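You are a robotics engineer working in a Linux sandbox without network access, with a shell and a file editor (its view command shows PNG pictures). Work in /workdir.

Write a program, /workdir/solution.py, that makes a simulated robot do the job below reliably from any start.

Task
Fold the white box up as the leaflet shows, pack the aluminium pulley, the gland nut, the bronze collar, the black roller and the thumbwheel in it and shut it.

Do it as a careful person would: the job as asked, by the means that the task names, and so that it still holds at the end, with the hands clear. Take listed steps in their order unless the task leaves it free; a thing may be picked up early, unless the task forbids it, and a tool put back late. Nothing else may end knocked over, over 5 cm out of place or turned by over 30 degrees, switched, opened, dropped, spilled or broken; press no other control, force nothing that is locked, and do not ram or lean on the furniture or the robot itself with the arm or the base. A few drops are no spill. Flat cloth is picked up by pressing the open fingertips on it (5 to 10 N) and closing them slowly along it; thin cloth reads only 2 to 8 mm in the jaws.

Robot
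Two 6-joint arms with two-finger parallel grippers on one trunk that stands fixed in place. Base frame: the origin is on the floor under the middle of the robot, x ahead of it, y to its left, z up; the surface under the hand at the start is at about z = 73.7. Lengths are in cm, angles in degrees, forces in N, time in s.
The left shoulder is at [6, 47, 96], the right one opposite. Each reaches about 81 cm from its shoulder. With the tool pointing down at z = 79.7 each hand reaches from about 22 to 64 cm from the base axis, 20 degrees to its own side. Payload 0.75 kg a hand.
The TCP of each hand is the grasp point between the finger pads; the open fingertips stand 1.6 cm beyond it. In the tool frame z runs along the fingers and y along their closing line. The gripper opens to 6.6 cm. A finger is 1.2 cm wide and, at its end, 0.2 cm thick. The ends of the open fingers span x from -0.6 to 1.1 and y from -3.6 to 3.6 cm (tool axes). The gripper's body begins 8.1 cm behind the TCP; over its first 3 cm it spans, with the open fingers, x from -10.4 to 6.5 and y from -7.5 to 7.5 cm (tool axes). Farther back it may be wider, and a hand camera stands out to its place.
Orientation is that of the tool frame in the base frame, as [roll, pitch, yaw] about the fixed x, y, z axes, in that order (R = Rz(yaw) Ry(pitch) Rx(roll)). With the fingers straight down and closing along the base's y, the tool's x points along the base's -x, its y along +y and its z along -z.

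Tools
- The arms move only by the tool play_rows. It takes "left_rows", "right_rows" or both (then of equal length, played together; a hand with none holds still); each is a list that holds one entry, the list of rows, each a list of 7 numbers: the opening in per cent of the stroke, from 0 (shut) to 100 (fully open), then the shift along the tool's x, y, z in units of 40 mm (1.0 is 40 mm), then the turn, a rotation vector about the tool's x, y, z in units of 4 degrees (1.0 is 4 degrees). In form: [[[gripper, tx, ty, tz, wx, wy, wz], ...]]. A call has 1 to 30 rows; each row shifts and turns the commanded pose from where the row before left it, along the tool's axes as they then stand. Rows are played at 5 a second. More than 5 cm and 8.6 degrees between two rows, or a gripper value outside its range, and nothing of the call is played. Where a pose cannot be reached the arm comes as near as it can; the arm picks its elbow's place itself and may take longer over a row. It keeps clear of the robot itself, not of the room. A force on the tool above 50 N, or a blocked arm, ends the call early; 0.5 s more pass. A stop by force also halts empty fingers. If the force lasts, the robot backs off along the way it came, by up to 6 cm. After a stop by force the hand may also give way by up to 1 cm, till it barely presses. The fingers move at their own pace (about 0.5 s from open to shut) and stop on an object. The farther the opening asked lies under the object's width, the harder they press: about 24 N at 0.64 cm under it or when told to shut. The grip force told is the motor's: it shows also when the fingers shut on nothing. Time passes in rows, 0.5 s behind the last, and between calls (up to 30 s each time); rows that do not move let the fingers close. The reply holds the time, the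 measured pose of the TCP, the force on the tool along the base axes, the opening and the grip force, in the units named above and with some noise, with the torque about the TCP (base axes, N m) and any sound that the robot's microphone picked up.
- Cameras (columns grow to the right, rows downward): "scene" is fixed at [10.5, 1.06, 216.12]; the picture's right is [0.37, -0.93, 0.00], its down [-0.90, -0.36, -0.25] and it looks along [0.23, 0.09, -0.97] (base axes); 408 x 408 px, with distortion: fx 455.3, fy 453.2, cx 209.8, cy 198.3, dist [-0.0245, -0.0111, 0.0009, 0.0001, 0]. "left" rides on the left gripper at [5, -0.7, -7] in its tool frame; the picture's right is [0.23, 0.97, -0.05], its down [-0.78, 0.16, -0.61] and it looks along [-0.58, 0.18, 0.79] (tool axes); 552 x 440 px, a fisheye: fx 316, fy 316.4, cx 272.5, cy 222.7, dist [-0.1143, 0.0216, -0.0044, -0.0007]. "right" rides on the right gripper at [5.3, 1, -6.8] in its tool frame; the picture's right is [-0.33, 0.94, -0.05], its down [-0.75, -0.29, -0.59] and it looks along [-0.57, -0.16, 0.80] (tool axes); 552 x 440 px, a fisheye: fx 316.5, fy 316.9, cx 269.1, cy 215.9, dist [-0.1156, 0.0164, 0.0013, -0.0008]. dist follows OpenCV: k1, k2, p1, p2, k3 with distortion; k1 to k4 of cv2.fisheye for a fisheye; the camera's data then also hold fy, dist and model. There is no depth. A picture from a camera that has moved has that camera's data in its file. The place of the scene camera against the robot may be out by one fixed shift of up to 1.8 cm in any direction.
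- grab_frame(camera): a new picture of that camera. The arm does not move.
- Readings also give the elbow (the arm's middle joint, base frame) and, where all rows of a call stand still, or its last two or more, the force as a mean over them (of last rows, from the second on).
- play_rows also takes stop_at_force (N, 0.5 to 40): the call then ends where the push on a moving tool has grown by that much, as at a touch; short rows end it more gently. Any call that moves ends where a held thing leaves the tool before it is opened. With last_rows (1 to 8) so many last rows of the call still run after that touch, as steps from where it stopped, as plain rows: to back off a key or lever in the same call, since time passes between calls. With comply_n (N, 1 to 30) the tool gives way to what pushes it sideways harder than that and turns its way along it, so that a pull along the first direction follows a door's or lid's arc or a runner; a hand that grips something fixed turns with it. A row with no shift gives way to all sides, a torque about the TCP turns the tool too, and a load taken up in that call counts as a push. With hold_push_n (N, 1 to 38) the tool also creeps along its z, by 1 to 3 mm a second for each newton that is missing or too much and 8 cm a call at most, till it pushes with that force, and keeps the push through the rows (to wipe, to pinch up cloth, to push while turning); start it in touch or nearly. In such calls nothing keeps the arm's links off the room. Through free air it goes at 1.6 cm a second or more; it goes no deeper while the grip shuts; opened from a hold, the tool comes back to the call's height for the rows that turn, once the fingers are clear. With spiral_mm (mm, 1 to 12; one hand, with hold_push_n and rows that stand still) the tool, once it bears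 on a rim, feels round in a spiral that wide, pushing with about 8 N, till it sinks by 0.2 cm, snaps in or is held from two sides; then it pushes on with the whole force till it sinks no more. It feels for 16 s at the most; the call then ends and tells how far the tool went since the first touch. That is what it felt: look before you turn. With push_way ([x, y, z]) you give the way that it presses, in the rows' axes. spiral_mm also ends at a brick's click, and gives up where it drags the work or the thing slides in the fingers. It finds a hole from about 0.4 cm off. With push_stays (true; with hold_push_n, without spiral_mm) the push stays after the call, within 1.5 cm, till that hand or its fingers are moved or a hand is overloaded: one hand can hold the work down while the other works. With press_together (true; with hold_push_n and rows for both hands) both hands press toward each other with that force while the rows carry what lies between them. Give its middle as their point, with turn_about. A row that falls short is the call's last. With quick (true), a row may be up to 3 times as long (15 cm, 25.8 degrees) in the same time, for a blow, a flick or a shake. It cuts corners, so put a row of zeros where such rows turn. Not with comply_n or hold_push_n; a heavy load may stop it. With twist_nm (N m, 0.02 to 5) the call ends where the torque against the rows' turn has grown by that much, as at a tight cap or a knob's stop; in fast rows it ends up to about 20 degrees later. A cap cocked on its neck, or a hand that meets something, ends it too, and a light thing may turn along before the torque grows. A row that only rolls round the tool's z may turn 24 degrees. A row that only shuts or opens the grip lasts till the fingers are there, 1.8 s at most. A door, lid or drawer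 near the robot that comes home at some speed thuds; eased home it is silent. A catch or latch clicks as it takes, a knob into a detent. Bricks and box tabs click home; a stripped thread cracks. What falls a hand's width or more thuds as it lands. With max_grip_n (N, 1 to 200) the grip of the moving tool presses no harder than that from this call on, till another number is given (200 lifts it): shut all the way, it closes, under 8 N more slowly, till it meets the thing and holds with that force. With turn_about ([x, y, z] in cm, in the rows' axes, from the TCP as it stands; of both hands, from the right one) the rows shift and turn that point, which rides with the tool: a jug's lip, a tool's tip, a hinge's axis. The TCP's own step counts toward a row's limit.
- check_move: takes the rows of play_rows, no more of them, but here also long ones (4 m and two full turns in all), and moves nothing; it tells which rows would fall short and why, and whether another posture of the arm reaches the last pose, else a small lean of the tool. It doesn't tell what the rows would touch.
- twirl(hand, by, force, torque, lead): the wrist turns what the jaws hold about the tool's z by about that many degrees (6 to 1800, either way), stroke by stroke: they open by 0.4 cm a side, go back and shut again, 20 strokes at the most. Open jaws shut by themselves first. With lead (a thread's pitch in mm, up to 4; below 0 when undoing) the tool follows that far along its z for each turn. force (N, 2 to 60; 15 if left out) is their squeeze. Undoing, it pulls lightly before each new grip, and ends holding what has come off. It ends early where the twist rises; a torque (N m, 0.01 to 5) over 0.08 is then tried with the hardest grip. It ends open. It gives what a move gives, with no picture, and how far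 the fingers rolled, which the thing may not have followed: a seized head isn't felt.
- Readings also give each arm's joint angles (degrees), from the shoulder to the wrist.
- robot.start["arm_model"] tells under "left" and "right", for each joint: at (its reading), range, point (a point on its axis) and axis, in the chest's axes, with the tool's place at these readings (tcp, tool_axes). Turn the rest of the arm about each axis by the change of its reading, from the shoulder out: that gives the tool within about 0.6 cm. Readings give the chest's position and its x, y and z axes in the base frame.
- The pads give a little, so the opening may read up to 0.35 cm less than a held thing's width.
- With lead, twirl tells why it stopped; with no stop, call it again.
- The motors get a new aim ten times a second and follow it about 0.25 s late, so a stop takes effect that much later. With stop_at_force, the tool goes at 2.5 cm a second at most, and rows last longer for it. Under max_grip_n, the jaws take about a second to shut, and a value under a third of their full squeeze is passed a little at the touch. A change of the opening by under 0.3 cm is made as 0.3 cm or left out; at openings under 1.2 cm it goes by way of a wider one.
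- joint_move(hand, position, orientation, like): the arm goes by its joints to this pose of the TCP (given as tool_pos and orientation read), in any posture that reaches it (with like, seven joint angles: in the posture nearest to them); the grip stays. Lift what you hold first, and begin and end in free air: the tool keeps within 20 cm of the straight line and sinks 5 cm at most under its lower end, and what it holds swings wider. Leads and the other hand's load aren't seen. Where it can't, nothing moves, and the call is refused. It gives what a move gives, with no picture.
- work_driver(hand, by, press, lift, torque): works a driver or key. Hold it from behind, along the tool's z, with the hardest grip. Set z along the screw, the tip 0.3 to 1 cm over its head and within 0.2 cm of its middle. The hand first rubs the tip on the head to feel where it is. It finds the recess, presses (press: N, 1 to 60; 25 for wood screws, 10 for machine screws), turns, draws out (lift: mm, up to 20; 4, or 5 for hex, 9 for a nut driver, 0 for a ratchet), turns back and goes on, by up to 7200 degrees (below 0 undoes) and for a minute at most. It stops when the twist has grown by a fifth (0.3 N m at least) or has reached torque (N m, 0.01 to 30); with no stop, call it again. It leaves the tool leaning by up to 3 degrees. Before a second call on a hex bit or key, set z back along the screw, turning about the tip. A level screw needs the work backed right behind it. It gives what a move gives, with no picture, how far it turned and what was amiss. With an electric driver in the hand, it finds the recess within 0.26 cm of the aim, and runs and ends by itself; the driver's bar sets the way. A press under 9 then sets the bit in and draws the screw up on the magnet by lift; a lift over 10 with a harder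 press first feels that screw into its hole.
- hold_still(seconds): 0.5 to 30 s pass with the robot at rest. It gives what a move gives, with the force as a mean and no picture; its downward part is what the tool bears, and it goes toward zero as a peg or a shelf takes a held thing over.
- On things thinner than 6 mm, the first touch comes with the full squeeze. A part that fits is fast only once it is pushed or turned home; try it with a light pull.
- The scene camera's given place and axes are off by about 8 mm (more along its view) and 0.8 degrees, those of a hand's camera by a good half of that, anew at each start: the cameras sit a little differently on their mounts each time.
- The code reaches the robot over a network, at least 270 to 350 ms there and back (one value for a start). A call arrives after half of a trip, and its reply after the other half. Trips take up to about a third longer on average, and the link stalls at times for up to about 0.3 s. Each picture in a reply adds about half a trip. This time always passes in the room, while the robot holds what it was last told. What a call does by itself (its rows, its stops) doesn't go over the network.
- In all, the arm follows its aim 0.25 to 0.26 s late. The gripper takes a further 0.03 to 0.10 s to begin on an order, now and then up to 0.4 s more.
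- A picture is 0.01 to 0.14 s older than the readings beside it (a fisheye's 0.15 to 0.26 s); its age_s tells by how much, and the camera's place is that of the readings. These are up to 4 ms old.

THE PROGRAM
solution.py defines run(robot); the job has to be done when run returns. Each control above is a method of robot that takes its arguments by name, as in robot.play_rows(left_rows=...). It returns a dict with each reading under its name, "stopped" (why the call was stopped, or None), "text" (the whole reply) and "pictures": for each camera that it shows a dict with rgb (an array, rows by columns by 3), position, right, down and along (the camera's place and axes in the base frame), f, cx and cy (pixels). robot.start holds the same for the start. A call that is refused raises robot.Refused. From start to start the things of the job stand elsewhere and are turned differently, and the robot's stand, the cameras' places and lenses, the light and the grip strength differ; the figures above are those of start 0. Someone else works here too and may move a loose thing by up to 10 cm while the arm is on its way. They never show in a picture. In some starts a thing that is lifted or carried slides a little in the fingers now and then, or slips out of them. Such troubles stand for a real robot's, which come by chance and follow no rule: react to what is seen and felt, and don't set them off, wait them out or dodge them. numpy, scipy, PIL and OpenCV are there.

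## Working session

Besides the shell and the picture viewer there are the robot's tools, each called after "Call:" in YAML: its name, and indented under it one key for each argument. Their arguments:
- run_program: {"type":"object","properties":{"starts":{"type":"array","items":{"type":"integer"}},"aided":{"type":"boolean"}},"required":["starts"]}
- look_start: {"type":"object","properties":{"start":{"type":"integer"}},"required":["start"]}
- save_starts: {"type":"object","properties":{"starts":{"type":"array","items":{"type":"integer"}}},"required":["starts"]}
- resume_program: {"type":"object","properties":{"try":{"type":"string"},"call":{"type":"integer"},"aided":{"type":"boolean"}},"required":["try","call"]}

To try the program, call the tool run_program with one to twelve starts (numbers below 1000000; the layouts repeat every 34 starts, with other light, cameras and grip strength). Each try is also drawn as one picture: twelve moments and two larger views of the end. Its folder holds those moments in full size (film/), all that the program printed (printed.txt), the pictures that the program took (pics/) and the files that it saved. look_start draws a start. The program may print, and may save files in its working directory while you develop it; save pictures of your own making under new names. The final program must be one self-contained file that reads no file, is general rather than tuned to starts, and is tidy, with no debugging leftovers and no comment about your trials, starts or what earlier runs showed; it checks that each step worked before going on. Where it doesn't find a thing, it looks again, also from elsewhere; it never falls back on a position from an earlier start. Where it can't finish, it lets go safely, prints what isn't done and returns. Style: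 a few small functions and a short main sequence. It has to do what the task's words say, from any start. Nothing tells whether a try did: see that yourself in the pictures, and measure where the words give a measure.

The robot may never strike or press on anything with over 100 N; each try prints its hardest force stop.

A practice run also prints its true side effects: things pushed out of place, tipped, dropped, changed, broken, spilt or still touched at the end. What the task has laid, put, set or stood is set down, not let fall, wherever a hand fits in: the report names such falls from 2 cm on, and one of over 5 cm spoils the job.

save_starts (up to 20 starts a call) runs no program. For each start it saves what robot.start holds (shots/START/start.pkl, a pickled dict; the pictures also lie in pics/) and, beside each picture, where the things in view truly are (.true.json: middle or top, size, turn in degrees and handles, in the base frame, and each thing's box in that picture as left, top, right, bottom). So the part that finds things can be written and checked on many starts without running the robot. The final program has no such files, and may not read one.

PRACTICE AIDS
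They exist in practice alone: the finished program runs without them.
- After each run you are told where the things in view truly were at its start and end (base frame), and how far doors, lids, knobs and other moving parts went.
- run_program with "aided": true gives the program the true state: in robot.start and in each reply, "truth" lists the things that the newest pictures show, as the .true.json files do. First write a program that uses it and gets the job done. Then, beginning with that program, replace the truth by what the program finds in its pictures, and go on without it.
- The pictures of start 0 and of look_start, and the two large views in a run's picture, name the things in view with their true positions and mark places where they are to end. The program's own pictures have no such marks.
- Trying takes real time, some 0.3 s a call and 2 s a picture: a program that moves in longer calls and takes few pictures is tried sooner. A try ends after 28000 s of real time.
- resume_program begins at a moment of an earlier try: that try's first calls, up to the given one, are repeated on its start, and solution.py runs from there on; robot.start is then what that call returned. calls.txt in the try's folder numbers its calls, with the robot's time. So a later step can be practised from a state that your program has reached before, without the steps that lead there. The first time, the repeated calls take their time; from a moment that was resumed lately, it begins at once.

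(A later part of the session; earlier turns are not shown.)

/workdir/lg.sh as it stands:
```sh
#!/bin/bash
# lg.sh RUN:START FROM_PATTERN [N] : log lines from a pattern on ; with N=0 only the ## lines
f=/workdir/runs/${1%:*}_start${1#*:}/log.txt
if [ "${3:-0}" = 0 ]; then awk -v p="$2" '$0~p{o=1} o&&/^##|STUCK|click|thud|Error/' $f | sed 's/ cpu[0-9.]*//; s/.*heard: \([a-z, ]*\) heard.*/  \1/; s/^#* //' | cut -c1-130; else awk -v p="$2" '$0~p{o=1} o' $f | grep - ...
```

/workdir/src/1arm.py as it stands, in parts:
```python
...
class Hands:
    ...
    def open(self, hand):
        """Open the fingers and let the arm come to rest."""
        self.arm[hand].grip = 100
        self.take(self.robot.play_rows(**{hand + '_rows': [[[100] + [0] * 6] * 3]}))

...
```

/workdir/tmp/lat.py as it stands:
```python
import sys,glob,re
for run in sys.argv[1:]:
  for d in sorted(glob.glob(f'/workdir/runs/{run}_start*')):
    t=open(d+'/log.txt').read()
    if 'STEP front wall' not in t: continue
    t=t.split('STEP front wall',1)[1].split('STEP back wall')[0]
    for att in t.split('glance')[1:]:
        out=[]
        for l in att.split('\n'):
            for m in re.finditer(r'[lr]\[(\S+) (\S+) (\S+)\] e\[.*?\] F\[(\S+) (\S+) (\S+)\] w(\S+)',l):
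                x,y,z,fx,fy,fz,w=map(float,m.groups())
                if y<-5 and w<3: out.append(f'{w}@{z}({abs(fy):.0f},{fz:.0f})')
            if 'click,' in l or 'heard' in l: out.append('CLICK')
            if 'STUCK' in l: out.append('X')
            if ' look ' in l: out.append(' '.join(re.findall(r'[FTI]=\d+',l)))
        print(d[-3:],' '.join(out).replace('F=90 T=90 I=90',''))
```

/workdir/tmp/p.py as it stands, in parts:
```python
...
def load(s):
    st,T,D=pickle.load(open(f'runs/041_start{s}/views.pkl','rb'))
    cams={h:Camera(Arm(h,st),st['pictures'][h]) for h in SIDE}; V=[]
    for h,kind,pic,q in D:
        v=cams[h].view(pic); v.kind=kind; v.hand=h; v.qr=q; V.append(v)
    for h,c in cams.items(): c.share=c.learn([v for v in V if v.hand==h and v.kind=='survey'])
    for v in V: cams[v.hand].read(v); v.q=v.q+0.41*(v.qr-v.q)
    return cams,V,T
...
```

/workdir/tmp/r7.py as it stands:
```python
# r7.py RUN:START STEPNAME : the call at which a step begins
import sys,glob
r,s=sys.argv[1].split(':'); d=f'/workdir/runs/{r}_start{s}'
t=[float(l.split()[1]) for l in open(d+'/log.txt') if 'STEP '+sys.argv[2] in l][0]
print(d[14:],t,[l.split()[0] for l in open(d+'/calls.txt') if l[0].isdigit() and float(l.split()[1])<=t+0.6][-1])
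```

Call:
run_program:
  starts: [171,172,176]
  aided: true

```text
start 171: the program ran to its end; ended at 1347 s after 627 calls; force stops 0; side effects: none; picture: runs/074_start171/film.png
truly, at the start (base frame, cm): white box middle [33.2, -3.9, 74.5], turned -13.0 degrees; aluminium pulley middle [40.1, -33.7, 75.3], turned -158.0 degrees; white box inside top [33.2, -3.7, 74.7], turned -13.0 degrees; gland nut middle [49.2, -28.3, 75.3], turned -8.0 degrees; bronze collar middle [55.6, 10.9, 75.4], turned -72.0 degrees; black roller middle [58.1, 31.0, 75.3], turned -152.0 degrees; thumbwheel middle [54.0, -35.7, 75.2], turned 60.0 degrees; white box right front ear middle [43.1, -17.3, 74.5], turned to -0.0 degrees (shut 90.0, open 0.0); white box inner wall middle [29.4, -19.9, 74.5], turned to -0.0 degrees (shut 90.0, open 0.0); white box wall top middle [30.0, -17.1, 74.5], turned to -0.0 degrees (shut 90.0, open 0.0); white box front wall middle [30.7, -14.3, 74.5], turned to -0.0 degrees (shut 90.0, open 0.0); white box right side middle [45.6, -6.8, 74.5], turned to 0.0 degrees (shut 90.0, open 0.0); white box left back ear middle [23.3, 9.5, 74.5], turned to 0.0 degrees (shut 90.0, open 0.0); white box back wall middle [35.7, 6.6, 74.5], turned to -0.0 degrees (shut 90.0, open 0.0); white box left side middle [20.8, -0.9, 74.5], turned to 0.0 degrees (shut 90.0, open 0.0); white box left lid wing middle [26.8, 19.5, 74.5], turned to 0.0 degrees (shut 90.0, open 0.0)
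truly, at the end (base frame, cm): white box inside top [33.5, 0.7, 74.7], turned 9.0 degrees
truly, parts that move: white box right front ear turns from 90 (shut) to 0 (open) degrees: -0 at the start, -34.8 to 159.9 on the way, 89.6 at the end; white box inner wall turns from 90 (shut) to 0 (open) degrees: -0 at the start, -0 to 109.9 on the way, 86.6 at the end; white box wall top turns from 90 (shut) to 0 (open) degrees: -0 at the start, -0.2 to 97.6 on the way, 92.6 at the end; white box front wall turns from 90 (shut) to 0 (open) degrees: -0 at the start, -1.9 to 90.6 on the way, 89.5 at the end; white box right side turns from 90 (shut) to 0 (open) degrees: 0 at the start, 0 to 148.7 on the way, 90.2 at the end; white box left back ear turns from 90 (shut) to 0 (open) degrees: 0 at the start, -75.5 to 157.8 on the way, 89.5 at the end; white box back wall turns from 90 (shut) to 0 (open) degrees: -0 at the start, -1.3 to 90.5 on the way, 87.7 at the end; white box left side turns from 90 (shut) to 0 (open) degrees: 0 at the start, 0 to 160.4 on the way, 90.1 at the end

start 172: the program ran to its end; ended at 1128 s after 562 calls; force stops 1, the hardest at 50 N; side effects: none; picture: runs/074_start172/film.png
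truly, at the start (base frame, cm): white box middle [43.5, -9.0, 73.6], turned 3.0 degrees; aluminium pulley middle [35.1, 35.2, 74.3], turned -86.0 degrees; white box inside top [43.5, -8.8, 73.7], turned 3.0 degrees; gland nut middle [46.6, -33.7, 74.3], turned 94.0 degrees; bronze collar middle [60.1, 27.3, 74.4], turned 71.0 degrees; black roller middle [39.0, -37.5, 74.3], turned 106.0 degrees; thumbwheel middle [32.3, -27.4, 74.3], turned 126.0 degrees; white box left back ear middle [30.2, 0.9, 73.6], turned to 0.0 degrees (shut 90.0, open 0.0); white box left lid wing middle [30.6, 11.5, 73.6], turned to 0.0 degrees (shut 90.0, open 0.0); white box back wall middle [42.9, 1.7, 73.6], turned to -0.0 degrees (shut 90.0, open 0.0); white box lid middle [42.3, 11.9, 73.6], turned to 0.0 degrees (shut 90.0, open 0.0); white box left side middle [30.8, -9.7, 73.6], turned to 0.0 degrees (shut 90.0, open 0.0); white box inner wall middle [44.5, -25.4, 73.6], turned to -0.0 degrees (shut 90.0, open 0.0); white box wall top middle [44.3, -22.6, 73.6], turned to -0.0 degrees (shut 90.0, open 0.0); white box lid flap middle [41.7, 21.6, 73.6], turned to 0.0 degrees (shut 90.0, open 0.0); white box front wall middle [44.1, -19.7, 73.6], turned to -0.0 degrees (shut 90.0, open 0.0)
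truly, at the end (base frame, cm): white box middle [30.7, 1.4, 73.6], turned 8.0 degrees; aluminium pulley middle [53.3, 44.7, 74.3], turned -37.0 degrees; white box inside top [30.6, 1.6, 73.7], turned 8.0 degrees; gland nut middle [46.1, -41.6, 74.3], turned 37.0 degrees; bronze collar middle [60.1, 27.3, 74.4], turned 71.0 degrees; black roller middle [39.0, -37.5, 74.3], turned 106.0 degrees; thumbwheel middle [34.0, -43.6, 74.3], turned 83.0 degrees; white box lid flap middle [26.4, 31.8, 73.6], turned to 0.0 degrees (shut 90.0, open 0.0); white box lid middle [27.8, 22.2, 73.6], turned to 0.0 degrees (shut 90.0, open 0.0); white box right lid wing middle [39.3, 24.1, 73.6], turned to 0.1 degrees (shut 90.0, open 0.0); white box left lid wing middle [16.2, 20.9, 73.6], turned to 0.1 degrees (shut 90.0, open 0.0); white box wall top middle [32.2, -10.0, 77.8], turned to 33.8 degrees (shut 90.0, open 0.0)
truly, parts that move: white box left back ear turns from 90 (shut) to 0 (open) degrees: 0 at the start, -77 to 161.4 on the way, 84.3 at the end; white box left lid wing turns from 90 (shut) to 0 (open) degrees: 0 at the start, 0 to 0.1 on the way, 0.1 at the end; white box back wall turns from 90 (shut) to 0 (open) degrees: -0 at the start, -4.3 to 1.4 on the way, -0 at the end; white box lid turns from 90 (shut) to 0 (open) degrees: 0 at the start, -0.1 to 4 on the way, 0 at the end; white box left side turns from 90 (shut) to 0 (open) degrees: 0 at the start, 0 to 160.8 on the way, 91.7 at the end; white box inner wall turns from 90 (shut) to 0 (open) degrees: -0 at the start, -0 to 134.4 on the way, 78.3 at the end; white box wall top turns from 90 (shut) to 0 (open) degrees: -0 at the start, -0.2 to 60 on the way, 33.8 at the end; white box lid flap turns from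 90 (shut) to 0 (open) degrees: 0 at the start, 0 to 0 on the way, 0 at the end
Stopped because the tabs of the inner wall have not clicked home. Not folded, packed or shut: front wall, back wall, far wing, near wing, flap, aluminium pulley, gland nut, bronze collar, black roller, thumbwheel, lid.

start 176: the program ran to its end; ended at 1428 s after 678 calls; force stops 0; side effects: none; picture: runs/074_start176/film.png
truly, at the start (base frame, cm): white box middle [45.9, -7.3, 75.0], turned -13.0 degrees; aluminium pulley middle [49.5, 29.7, 75.8], turned -162.0 degrees; white box inside top [45.9, -7.1, 75.2], turned -13.0 degrees; gland nut middle [67.1, 29.7, 75.8], turned -14.0 degrees; bronze collar middle [51.9, -31.8, 75.9], turned 11.0 degrees; black roller middle [43.7, -30.3, 75.8], turned -121.0 degrees; thumbwheel middle [35.3, -26.8, 75.7], turned 153.0 degrees; white box inner wall middle [42.3, -23.4, 75.0], turned to -0.0 degrees (shut 90.0, open 0.0); white box wall top middle [42.9, -20.6, 75.0], turned to -0.0 degrees (shut 90.0, open 0.0); white box front wall middle [43.5, -17.8, 75.0], turned to -0.0 degrees (shut 90.0, open 0.0); white box left back ear middle [35.8, 5.9, 75.0], turned to 0.0 degrees (shut 90.0, open 0.0); white box right front ear middle [55.9, -20.6, 75.0], turned to -0.0 degrees (shut 90.0, open 0.0); white box left side middle [33.4, -4.6, 75.0], turned to 0.0 degrees (shut 90.0, open 0.0); white box left lid wing middle [39.1, 16.0, 75.0], turned to 0.0 degrees (shut 90.0, open 0.0); white box left front ear middle [31.1, -15.1, 75.0], turned to -0.0 degrees (shut 90.0, open 0.0); white box back wall middle [48.2, 3.2, 75.0], turned to -0.0 degrees (shut 90.0, open 0.0)
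truly, at the end (base frame, cm): white box inside top [40.6, 0.6, 75.2], turned -3.0 degrees
truly, parts that move: white box inner wall turns from 90 (shut) to 0 (open) degrees: -0 at the start, -0 to 110.1 on the way, 89.5 at the end; white box wall top turns from 90 (shut) to 0 (open) degrees: -0 at the start, -0.2 to 97.4 on the way, 89.7 at the end; white box front wall turns from 90 (shut) to 0 (open) degrees: -0 at the start, -1.8 to 90.6 on the way, 89.4 at the end; white box left back ear turns from 90 (shut) to 0 (open) degrees: 0 at the start, -78.4 to 159.7 on the way, 89.5 at the end; white box right front ear turns from 90 (shut) to 0 (open) degrees: -0 at the start, -74.6 to 158.2 on the way, 89.6 at the end; white box left side turns from 90 (shut) to 0 (open) degrees: 0 at the start, -0.1 to 161 on the way, 90 at the end; white box left lid wing turns from 90 (shut) to 0 (open) degrees: 0 at the start, 0 to 154.6 on the way, 90.7 at the end; white box left front ear turns from 90 (shut) to 0 (open) degrees: -0 at the start, -78.4 to 160.4 on the way, 89.6 at the end
```

```bash
cd /workdir; ./lg.sh 074:172 'STEP front wall' 110 | cut -c1-110; python tmp/lat.py 074 | cut -c1-200; python tmp/r7.py 074:172 'front wall'; python tmp/r7.py 074:176 'front wall'; python tmp/r7.py 074:171 'COLLAR'
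```

```text
### 610 STEP front wall
613 l[0.0 4.8 10.8] e[-0.03 0.16 0.52] F[-6 6 3] w6.6
616 l[0.0 4.6 0.5] e[0.00 -0.02 0.10] F[-4 8 28] w3.3
## 620 glance p54 box[36.3 -4.5 11.2] err[0.0 -0.0 0.2] F=0/0 T=0/-0 I=0/0 cpu0.1
623 r[0.2 -16.1 10.9] e[0.16 0.18 -0.18] F[10 6 -2] w6.6
625 r[-0.2 -16.4 1.0] e[-0.14 -0.16 0.03] F[-0 -1 9] w6.6
626 r[-0.2 -15.5 1.0] e[-0.28 0.16 -0.04] F[-4 -14 7] w6.6
632 r[0.0 -16.4 4.1] e[0.02 0.05 0.02] F[1 2 4] w6.6 I=24 T=1
634 r[-0.1 -14.9 2.1] e[-0.09 -0.03 -0.03] F[-6 -3 4] w6.6
636 r[0.1 -13.7 5.0] e[0.12 -0.02 0.13] F[0 -2 -7] w6.6 I=34 T=6 F=6
637 r[0.1 -11.9 6.9] e[0.15 -0.19 -0.06] F[-3 -5 -6] w6.6 I=48 T=12 F=14
639 r[0.1 -9.3 8.4] e[0.03 0.23 0.12] F[-2 -5 -4] w6.6 I=62 T=15 F=30
640 r[0.1 -7.2 9.3] e[0.11 0.07 0.03] F[-6 -9 2] w6.6 I=61 F=47
641 r[0.1 -5.2 9.6] e[0.05 0.27 0.13] F[-7 -8 3] w6.6 T=14 F=63 Lfe=87 Rfe=87 Rs=87
647 r[0.2 -14.7 13.8] e[0.20 -0.13 0.21] F[-1 -1 -6] w6.6 Ls=89 I=33 T=4 F=32 Rfe=85
650 r[-0.0 -15.6 1.4] e[-0.01 0.00 0.13] F[-7 -4 4] w3.6 Lfe=86
654 r[0.0 -9.4 5.5] e[-0.04 0.26 0.13] F[-6 -8 1] w3.5 I=34 T=5 F=87 Lfe=89 Rfe=89
655 r[0.0 -8.9 5.4] e[-0.06 0.34 0.12] F[-6 -8 7] w3.6 I=36 T=6 F=90 Lfe=90 Rfe=90
656 r[-0.0 -8.7 5.3] e[-0.04 0.16 0.18] F[-6 -10 8] w3.6 I=44 T=10
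657 r[-0.0 -8.6 5.1] e[-0.03 0.15 0.15] F[-8 -9 12] w3.6 I=51 T=13
658 l[0.0 4.7 0.6] e[0.08 -0.16 0.10] F[-2 6 27] w3.3 r[-0.0 -8.5 5.0] e[-0.03 0.13 0.12] F[-5 -8 15] w3.7 I=5
659 I=61 T=18
660 r[-0.0 -8.3 4.6] e[-0.03 0.13 0.01] F[-2 -2 17] w3.7 I=68 T=22
662 r[-0.0 -8.5 4.3] e[0.01 -0.12 -0.14] F[-4 -1 17] w3.8 I=95
663 r[0.0 -8.6 4.0] e[0.10 -0.28 -0.09] F[0 3 20] w3.8 I=115
664 r[-0.0 -8.9 4.2] e[0.06 -0.42 0.21] F[-5 0 13] w3.8 I=118 F=88 Lfe=89 Rfe=89
665 I=117 T=21
666 F=87
667 Rs=88
671 I=118
676 r[0.1 -8.1 2.8] e[0.19 -0.28 -0.05] F[-6 -4 11] w3.7 I=134 T=20 F=90 Lfe=90 Rfe=90 Rs=89
677 r[0.2 -7.9 2.2] e[0.29 -0.24 0.15] F[-6 -5 10] w3.6 T=22 Rs=90
678 r[0.3 -7.9 1.8] e[0.35 -0.21 0.25] F[-6 -2 11] w3.7 T=26
679 r[0.3 -7.9 1.4] e[0.38 -0.22 0.36] F[-6 -3 12] w3.7 I=132 T=30 F=91
681 l[-0.2 4.6 0.6] e[-0.11 -0.35 0.12] F[0 -4 24] w3.3 r[0.0 -7.9 1.0] e[0.05 -0.05 -0.36] F[7 19 -14] w0.8 I
683 l[-0.1 4.6 0.6] e[-0.24 -0.50 0.12] F[-1 -7 22] w3.3 r[0.1 -8.2 1.1] e[0.15 -0.35 -0.32] F[1 18 -9] w1.4 I
685 I=121 T=58
686 I=120 T=59 F=90
688 r[0.3 -7.9 0.8] e[0.27 -0.09 0.29] F[-1 9 12] w1.3 T=60
691 r[0.1 -7.9 9.0] e[0.09 -0.06 0.04] F[-1 -1 -6] w6.6 I=78 T=33 F=52 Lfe=87 Rfe=87
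697 r[-0.0 -7.6 9.1] e[-0.02 0.00 0.12] F[-0 -1 -6] w0.0 F=51 Lfe=88 Rfe=88
   STUCK the tabs of the inner wall have not clicked home
700 r[-1.7 -8.8 18.0] e[-0.09 -0.06 -0.68] F[-2 -0 -5] w6.6 Ls=90
702 r[-15.2 -36.8 30.6] e[0.40 0.07 0.24] F[6 2 3] w6.6
704 l[-0.7 9.2 8.9] e[0.01 -0.38 -0.30] F[6 -7 -6] w3.3
706 l[1.9 49.3 30.5] e[0.38 -0.20 0.13] F[7 -2 3] w3.3
## 719 look p56 box[35.0 -3.1 11.2] err[0.0 -0.0 0.1] F=44/51 T=90/33 I=83/78 cpu3.9
726 l[0.1 4.8 10.8] e[0.08 0.17 0.49] F[-6 6 3] w6.6
729 l[-0.1 4.5 0.5] e[-0.10 -0.10 0.09] F[-4 5 26] w3.3
## 733 glance p57 box[35.1 -3.2 11.5] err[0.1 0.0 0.1] F=44/51 T=90/33 I=83/78 cpu0.1
735 r[0.4 -16.1 11.8] e[0.37 0.24 0.72] F[2 1 4] w6.6
738 r[0.3 -8.5 4.2] e[0.30 0.13 0.13] F[-5 -4 5] w6.6 F=52
740 r[0.2 -7.0 5.1] e[0.20 -0.05 0.06] F[2 -2 -7] w6.6 F=65
742 r[0.2 -5.9 5.5] e[0.26 -0.17 0.08] F[-6 -10 3] w6.6 F=82 Lfe=89 Rfe=89
743 r[0.2 -6.9 4.8] e[0.19 0.02 0.26] F[2 1 6] w3.7 F=85
745 r[0.3 -7.6 4.0] e[0.21 0.22 1.15] F[-10 -8 24] w3.7 Ls=92 I=97 T=28 F=78 Lfe=95 Rfe=95
746 r[0.3 -7.4 3.4] e[0.22 0.26 1.43] F[-9 0 20] w3.8 I=107 T=27 F=86
748 r[0.3 -9.1 0.7] e[0.62 -1.38 -0.83] F[-7 2 12] w3.8 I=120 T=59 F=90 Lfe=90 Rfe=90
749 r[0.4 -9.1 0.5] e[0.63 -1.33 -0.60] F[-7 -2 9] w3.7 T=60
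752 l[-0.4 4.4 0.6] e[-0.26 -0.39 0.17] F[-1 -4 26] w3.3 r[-0.1 -8.1 0.8] e[-0.06 -0.28 -0.64] F[7 19 -14] w0.
754 r[0.0 -8.3 0.9] e[0.11 -0.45 -0.53] F[6 23 -11] w1.5 T=58 F=91
755 l[-0.2 4.6 0.6] e[-0.39 -0.50 0.12] F[2 -10 23] w3.3 r[0.1 -8.2 0.7] e[0.14 -0.36 -0.44] F[-0 16 3] w1.5 B
757 T=59
758 I=120 F=90
761 r[0.0 -7.9 9.0] e[0.04 -0.06 0.02] F[0 -0 -6] w6.6 I=78 T=33 F=52 Lfe=88 Rfe=88
768 r[0.2 -7.7 9.1] e[0.20 -0.09 0.12] F[1 -1 -5] w0.0 T=34 F=50
   STUCK the tabs of the inner wall have not clicked home
770 r[0.2 -7.7 9.3] e[0.22 -0.01 0.31] F[1 0 -5] w6.6 Rs=92
771 r[-1.5 -8.9 18.0] e[-0.08 -0.06 -0.68] F[-1 -0 -6] w6.6
773 r[-14.3 -38.2 30.5] e[0.38 0.11 0.19] F[6 3 3] w6.6
774 l[-0.8 9.0 9.0] e[-0.03 -0.34 -0.31] F[5 -7 -6] w3.3
776 l[3.1 47.7 30.5] e[0.33 -0.19 0.18] F[6 -1 3] w3.3 T=33
## 790 look p59 box[33.7 -2.2 10.6] err[-0.1 -0.2 0.2] F=45/50 T=90/33 I=82/78 cpu3.5
795 l[0.1 4.7 10.8] e[0.10 0.09 0.50] F[-3 6 2] w6.6
799 l[-0.1 4.6 0.5] e[-0.08 -0.06 0.08] F[-1 3 27] w3.3
## 803 glance p60 box[33.9 -2.3 10.8] err[-0.1 -0.0 0.5] F=45/50 T=90/33 I=82/78 cpu0.1
805 r[0.4 -16.0 11.8] e[0.32 0.29 0.68] F[1 2 3] w6.6
808 r[-0.1 -8.4 4.1] e[-0.12 0.15 0.03] F[-8 -6 4] w6.6 T=34 F=52 Lfe=89 Rfe=89
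810 r[-0.1 -6.8 5.0] e[-0.15 0.08 -0.04] F[-1 -3 -8] w6.6 F=66
811 r[-0.1 -5.7 5.4] e[-0.07 -0.03 0.03] F[-9 -10 4] w6.6 F=85 Lfe=90 Rfe=90
813 r[0.1 -6.8 4.6] e[0.07 0.10 0.03] F[2 0 5] w3.7 F=86
815 r[0.2 -7.7 4.0] e[0.20 0.20 1.17] F[-10 -11 23] w3.7 I=96 T=30 F=78 Lfe=94 Rfe=93
816 r[0.2 -8.8 1.2] e[0.47 -1.17 -0.81] F[-6 -2 8] w3.7 I=121 T=56 F=90 Lfe=90 Rfe=90
817 r[0.3 -8.7 0.9] e[0.53 -1.05 -0.63] F[-6 -6 5] w3.7
818 r[0.4 -8.1 0.9] e[0.43 -0.35 -0.14] F[-5 -8 5] w3.7 I=118 T=50
820 l[-0.4 4.5 0.5] e[-0.13 -0.32 0.12] F[-1 -2 24] w3.3 r[0.1 -7.8 0.9] e[0.12 0.03 -0.51] F[7 22 -8] w0.8 I=
823 r[0.2 -8.1 1.0] e[0.21 -0.29 -0.44] F[6 25 -10] w1.5 Rbe=84
824 l[-0.2 4.6 0.5] e[-0.21 -0.45 0.11] F[0 -10 24] w3.3 I=121 T=58
826 T=59
827 r[0.2 -7.9 0.8] e[0.23 -0.08 0.29] F[-5 6 13] w1.4 I=120 T=60 F=90
830 r[0.3 -7.8 9.1] e[0.25 0.08 0.10] F[-0 -0 -5] w6.6 I=78 T=33 F=52 Lfe=88 Rfe=88
837 r[0.1 -7.6 8.9] e[0.07 0.02 -0.06] F[0 -1 -5] w0.0 T=34 F=50
   STUCK the tabs of the inner wall have not clicked home
838 r[0.1 -7.5 9.1] e[0.10 0.07 0.13] F[2 2 -4] w6.6
840 r[-1.5 -8.9 17.8] e[-0.12 -0.05 -0.71] F[0 -1 -5] w6.6
842 r[-13.0 -39.5 30.5] e[0.39 0.10 0.19] F[5 2 3] w6.6
843 l[-0.9 8.8 9.2] e[-0.01 -0.35 -0.22] F[5 -7 -5] w3.3
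846 l[3.4 46.6 30.5] e[0.29 -0.20 0.14] F[6 -2 2] w3.3
## 858 look p62 box[32.5 -1.2 9.9] err[-0.1 -0.1 0.1] F=46/50 T=47/34 I=103/78 cpu3.6
864 l[0.1 4.8 10.6] e[0.06 0.20 0.39] F[-5 6 2] w6.6
868 l[-0.1 4.5 0.5] e[-0.07 -0.11 0.09] F[0 2 27] w3.3
## 872 glance p63 box[32.5 -1.3 9.9] err[-0.2 -0.1 0.2] F=46/50 T=47/34 I=103/78 cpu0.1
874 r[0.4 -16.0 11.7] e[0.32 0.35 0.62] F[2 2 3] w6.6
877 r[-0.2 -8.5 4.2] e[-0.17 0.07 0.17] F[-5 -6 3] w6.6
879 r[0.1 -6.8 5.2] e[0.03 0.13 0.17] F[-0 -4 -7] w6.6 F=67 Lfe=89 Rfe=89
880 r[0.1 -5.8 5.6] e[0.10 -0.13 0.18] F[-8 -10 6] w6.6 F=83
882 r[0.2 -6.9 4.6] e[0.23 0.02 0.09] F[1 0 6] w3.6 F=84
884 r[0.4 -7.8 4.3] e[0.36 0.08 1.40] F[-13 -14 28] w3.6 I=93 T=30 F=75 Lfe=91 Rfe=91
885 l[0.1 4.7 0.5] e[0.12 -0.03 0.07] F[3 -5 26] w3.3 r[0.5 -7.7 4.3] e[0.52 -0.00 2.27] F[-18 -17 43] w3.6 I=
886 r[0.4 -7.5 4.2] e[0.38 0.13 2.68] F[4 7 1] w3.6 I=95 T=32 F=79 Lfe=93 Rfe=89 stopped in row 3 (right hand)
171 0.8@1.5(18,-7) 1.5@1.4(13,-6) 1.5@1.0(13,8) 1.5@0.7(9,8) CLICK 1.4@0.2(14,7) 0.0@8.8(0,-5) 0.0@29.5(3,3) 
172 0.8@1.0(19,-14) 1.4@1.1(18,-9) 1.3@0.8(9,12) 0.0@9.1(1,-6) X F=44 T=90 I=83
172 0.8@0.8(19,-14) 1.5@0.9(23,-11) 1.5@0.7(16,3) 0.0@9.1(1,-5) X F=45 T=90 I=82
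172 0.8@0.9(22,-8) 1.5@1.0(25,-10) 1.4@0.8(6,13) 0.0@8.9(1,-5) X F=46 T=47 I=103
172 X F=48 T=51 I=98
172 0.8@0.7(14,-13) 1.5@0.9(25,-11) 1.5@0.6(20,2) 0.0@9.1(0,-6) X F=36 T=38 I=116
172 0.8@1.1(19,-11) 1.4@1.1(19,-8) 1.3@0.5(6,10) 0.0@9.1(1,-6) X F=48 T=97 I=75 F=48 T=97 I=75
172 0.8@1.0(24,-14) 1.4@1.0(24,-10) 1.5@0.8(16,3) X
176 0.8@1.4(16,-7) 1.4@1.4(20,-5) 1.4@0.9(12,10) CLICK 1.4@0.6(12,10) 1.4@0.2(5,8) 0.0@9.0(1,-6) 0.0@28.8(2,2) 
074_start172 610.0 301
074_start176 698.0 343
074_start171 1161.0 536
```

```bash
cd /workdir && ./lg.sh 074:171 'STEP COLLAR' 14; for d in runs/06[346]_start* runs/074*; do awk '/move bronze collar/{n=1;printf "["} n&&/w[0-9]/{n++; if(n>=4&&n<=6){match($0,/w[0-9.]+/); printf "%s ",substr($0,RSTART+1,RLENGTH-1)} if(n>6){n=0;printf "]"}}' $d/log.txt; done; echo; python - <<'E'
import json,glob
t=json.load(open(glob.glob('/workdir/shots/1/**/*scene*.true.json',recursive=True)[0]))
for x in (t if isinstance(t,list) else t.get('things',t.values())):
    if 'white' not in x['name']: print(x['name'],x.get('size'))
E
```

```text
### 1161 STEP COLLAR
1163 l[28.6 31.2 19.1] e[-0.09 0.31 0.56] F[-14 4 -3] w6.6
## 1165 part collar[64 36]e[-0.0 0.0] cpu0.1
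## 1165 move bronze collar left [64 36 75] [38 5 75] tilt 18
1167 l[35.5 31.3 10.6] e[0.39 -0.18 1.29] F[2 -1 3] w6.6
1169 l[35.4 31.5 0.7] e[0.26 0.04 0.31] F[2 -1 3] w6.6
1171 l[35.5 31.5 0.6] e[0.39 0.05 0.20] F[-0 -0 4] w2.6
1178 l[8.9 7.6 11.7] e[3.41 4.11 11.05] F[-10 8 -0] w2.6
1181 l[4.8 3.9 0.8] e[-0.04 -0.12 0.15] F[1 -2 3] w2.6
1185 l[4.6 4.0 9.5] e[-0.27 -0.09 -0.11] F[-0 0 -7] w3.8
1186 l[4.7 4.0 8.7] e[-0.20 -0.06 0.04] F[1 -2 4] w3.8
1188 l[0.8 44.2 29.6] e[0.39 -0.14 0.23] F[7 -2 4] w3.8
## 1202 look p83 box[33.8 0.0 8.1] err[0.0 -0.3 0.4] B=15/17 Lid=18/17 Fl=75/74 cpu0.2
### 1202 STEP ROLLER
[6.6 6.5 6.6 ][2.7 2.7 3.8 ][3.6 3.6 3.6 ][3.6 3.6 4.7 ][6.6 6.5 6.6 ][3.6 3.6 3.6 ][6.6 6.6 6.6 ][2.7 2.7 2.7 ][3.6 3.6 3.6 ][6.6 6.6 6.6 ][2.6 2.6 3.7 ][3.7 3.7 4.8 ][3.6 3.6 4.7 ][3.6 3.6 4.7 ][6.6 6.5 6.6 ][3.6 3.6 4.7 ][6.6 6.6 6.6 ][2.6 2.6 3.7 ][2.6 2.6 2.6 ][6.6 6.6 6.6 ][3.6 3.6 3.6 ][3.7 3.7 4.8 ][2.6 2.6 2.6 ][6.6 6.5 6.6 ][2.6 2.6 3.7 ][6.6 6.6 6.6 ][2.7 2.7 2.7 ][6.6 6.5 6.6 ][2.6 2.6 3.7 ][2.7 2.7 3.8 ][2.7 2.7 3.8 ][6.6 6.6 6.6 ][3.6 3.6 3.6 ][2.6 3.8 3.8 ][2.7 2.7 3.8 ][2.7 2.7 2.7 ][6.6 6.5 6.6 ][3.6 3.6 4.7 ][3.6 3.6 3.6 ][2.6 2.6 3.7 ][2.6 2.6 3.8 ][3.6 4.7 4.7 ][2.6 2.6 3.7 ][3.6 4.7 4.7 ][3.6 3.6 3.6 ][3.6 4.7 4.7 ][2.6 2.6 2.6 ][2.7 3.8 3.8 ][2.7 2.7 3.8 ][6.6 6.6 6.6 ][3.6 3.6 3.6 ][6.6 6.5 6.6 ][3.6 2.7 3.8 ][3.6 4.7 4.7 ][3.6 3.6 4.7 ][6.6 6.5 6.6 ][3.6 3.6 4.7 ][6.6 3.1 6.6 ][2.6 2.6 2.6 ][6.6 6.6 6.6 ][3.6 3.6 4.7 ]
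aluminium pulley [5.0, 5.0, 1.8]
gland nut [3.4, 3.9, 1.8]
bronze collar [3.8, 3.8, 2.0]
black roller [4.2, 4.2, 1.8]
thumbwheel [3.6, 3.6, 1.7]
```

```bash
cd /workdir && wc -l src/*.py
```

```text
  319 src/1arm.py
   95 src/2box.py
  320 src/3see.py
  196 src/4job.py
  405 src/5fold.py
  199 src/6pack.py
 1534 total
```

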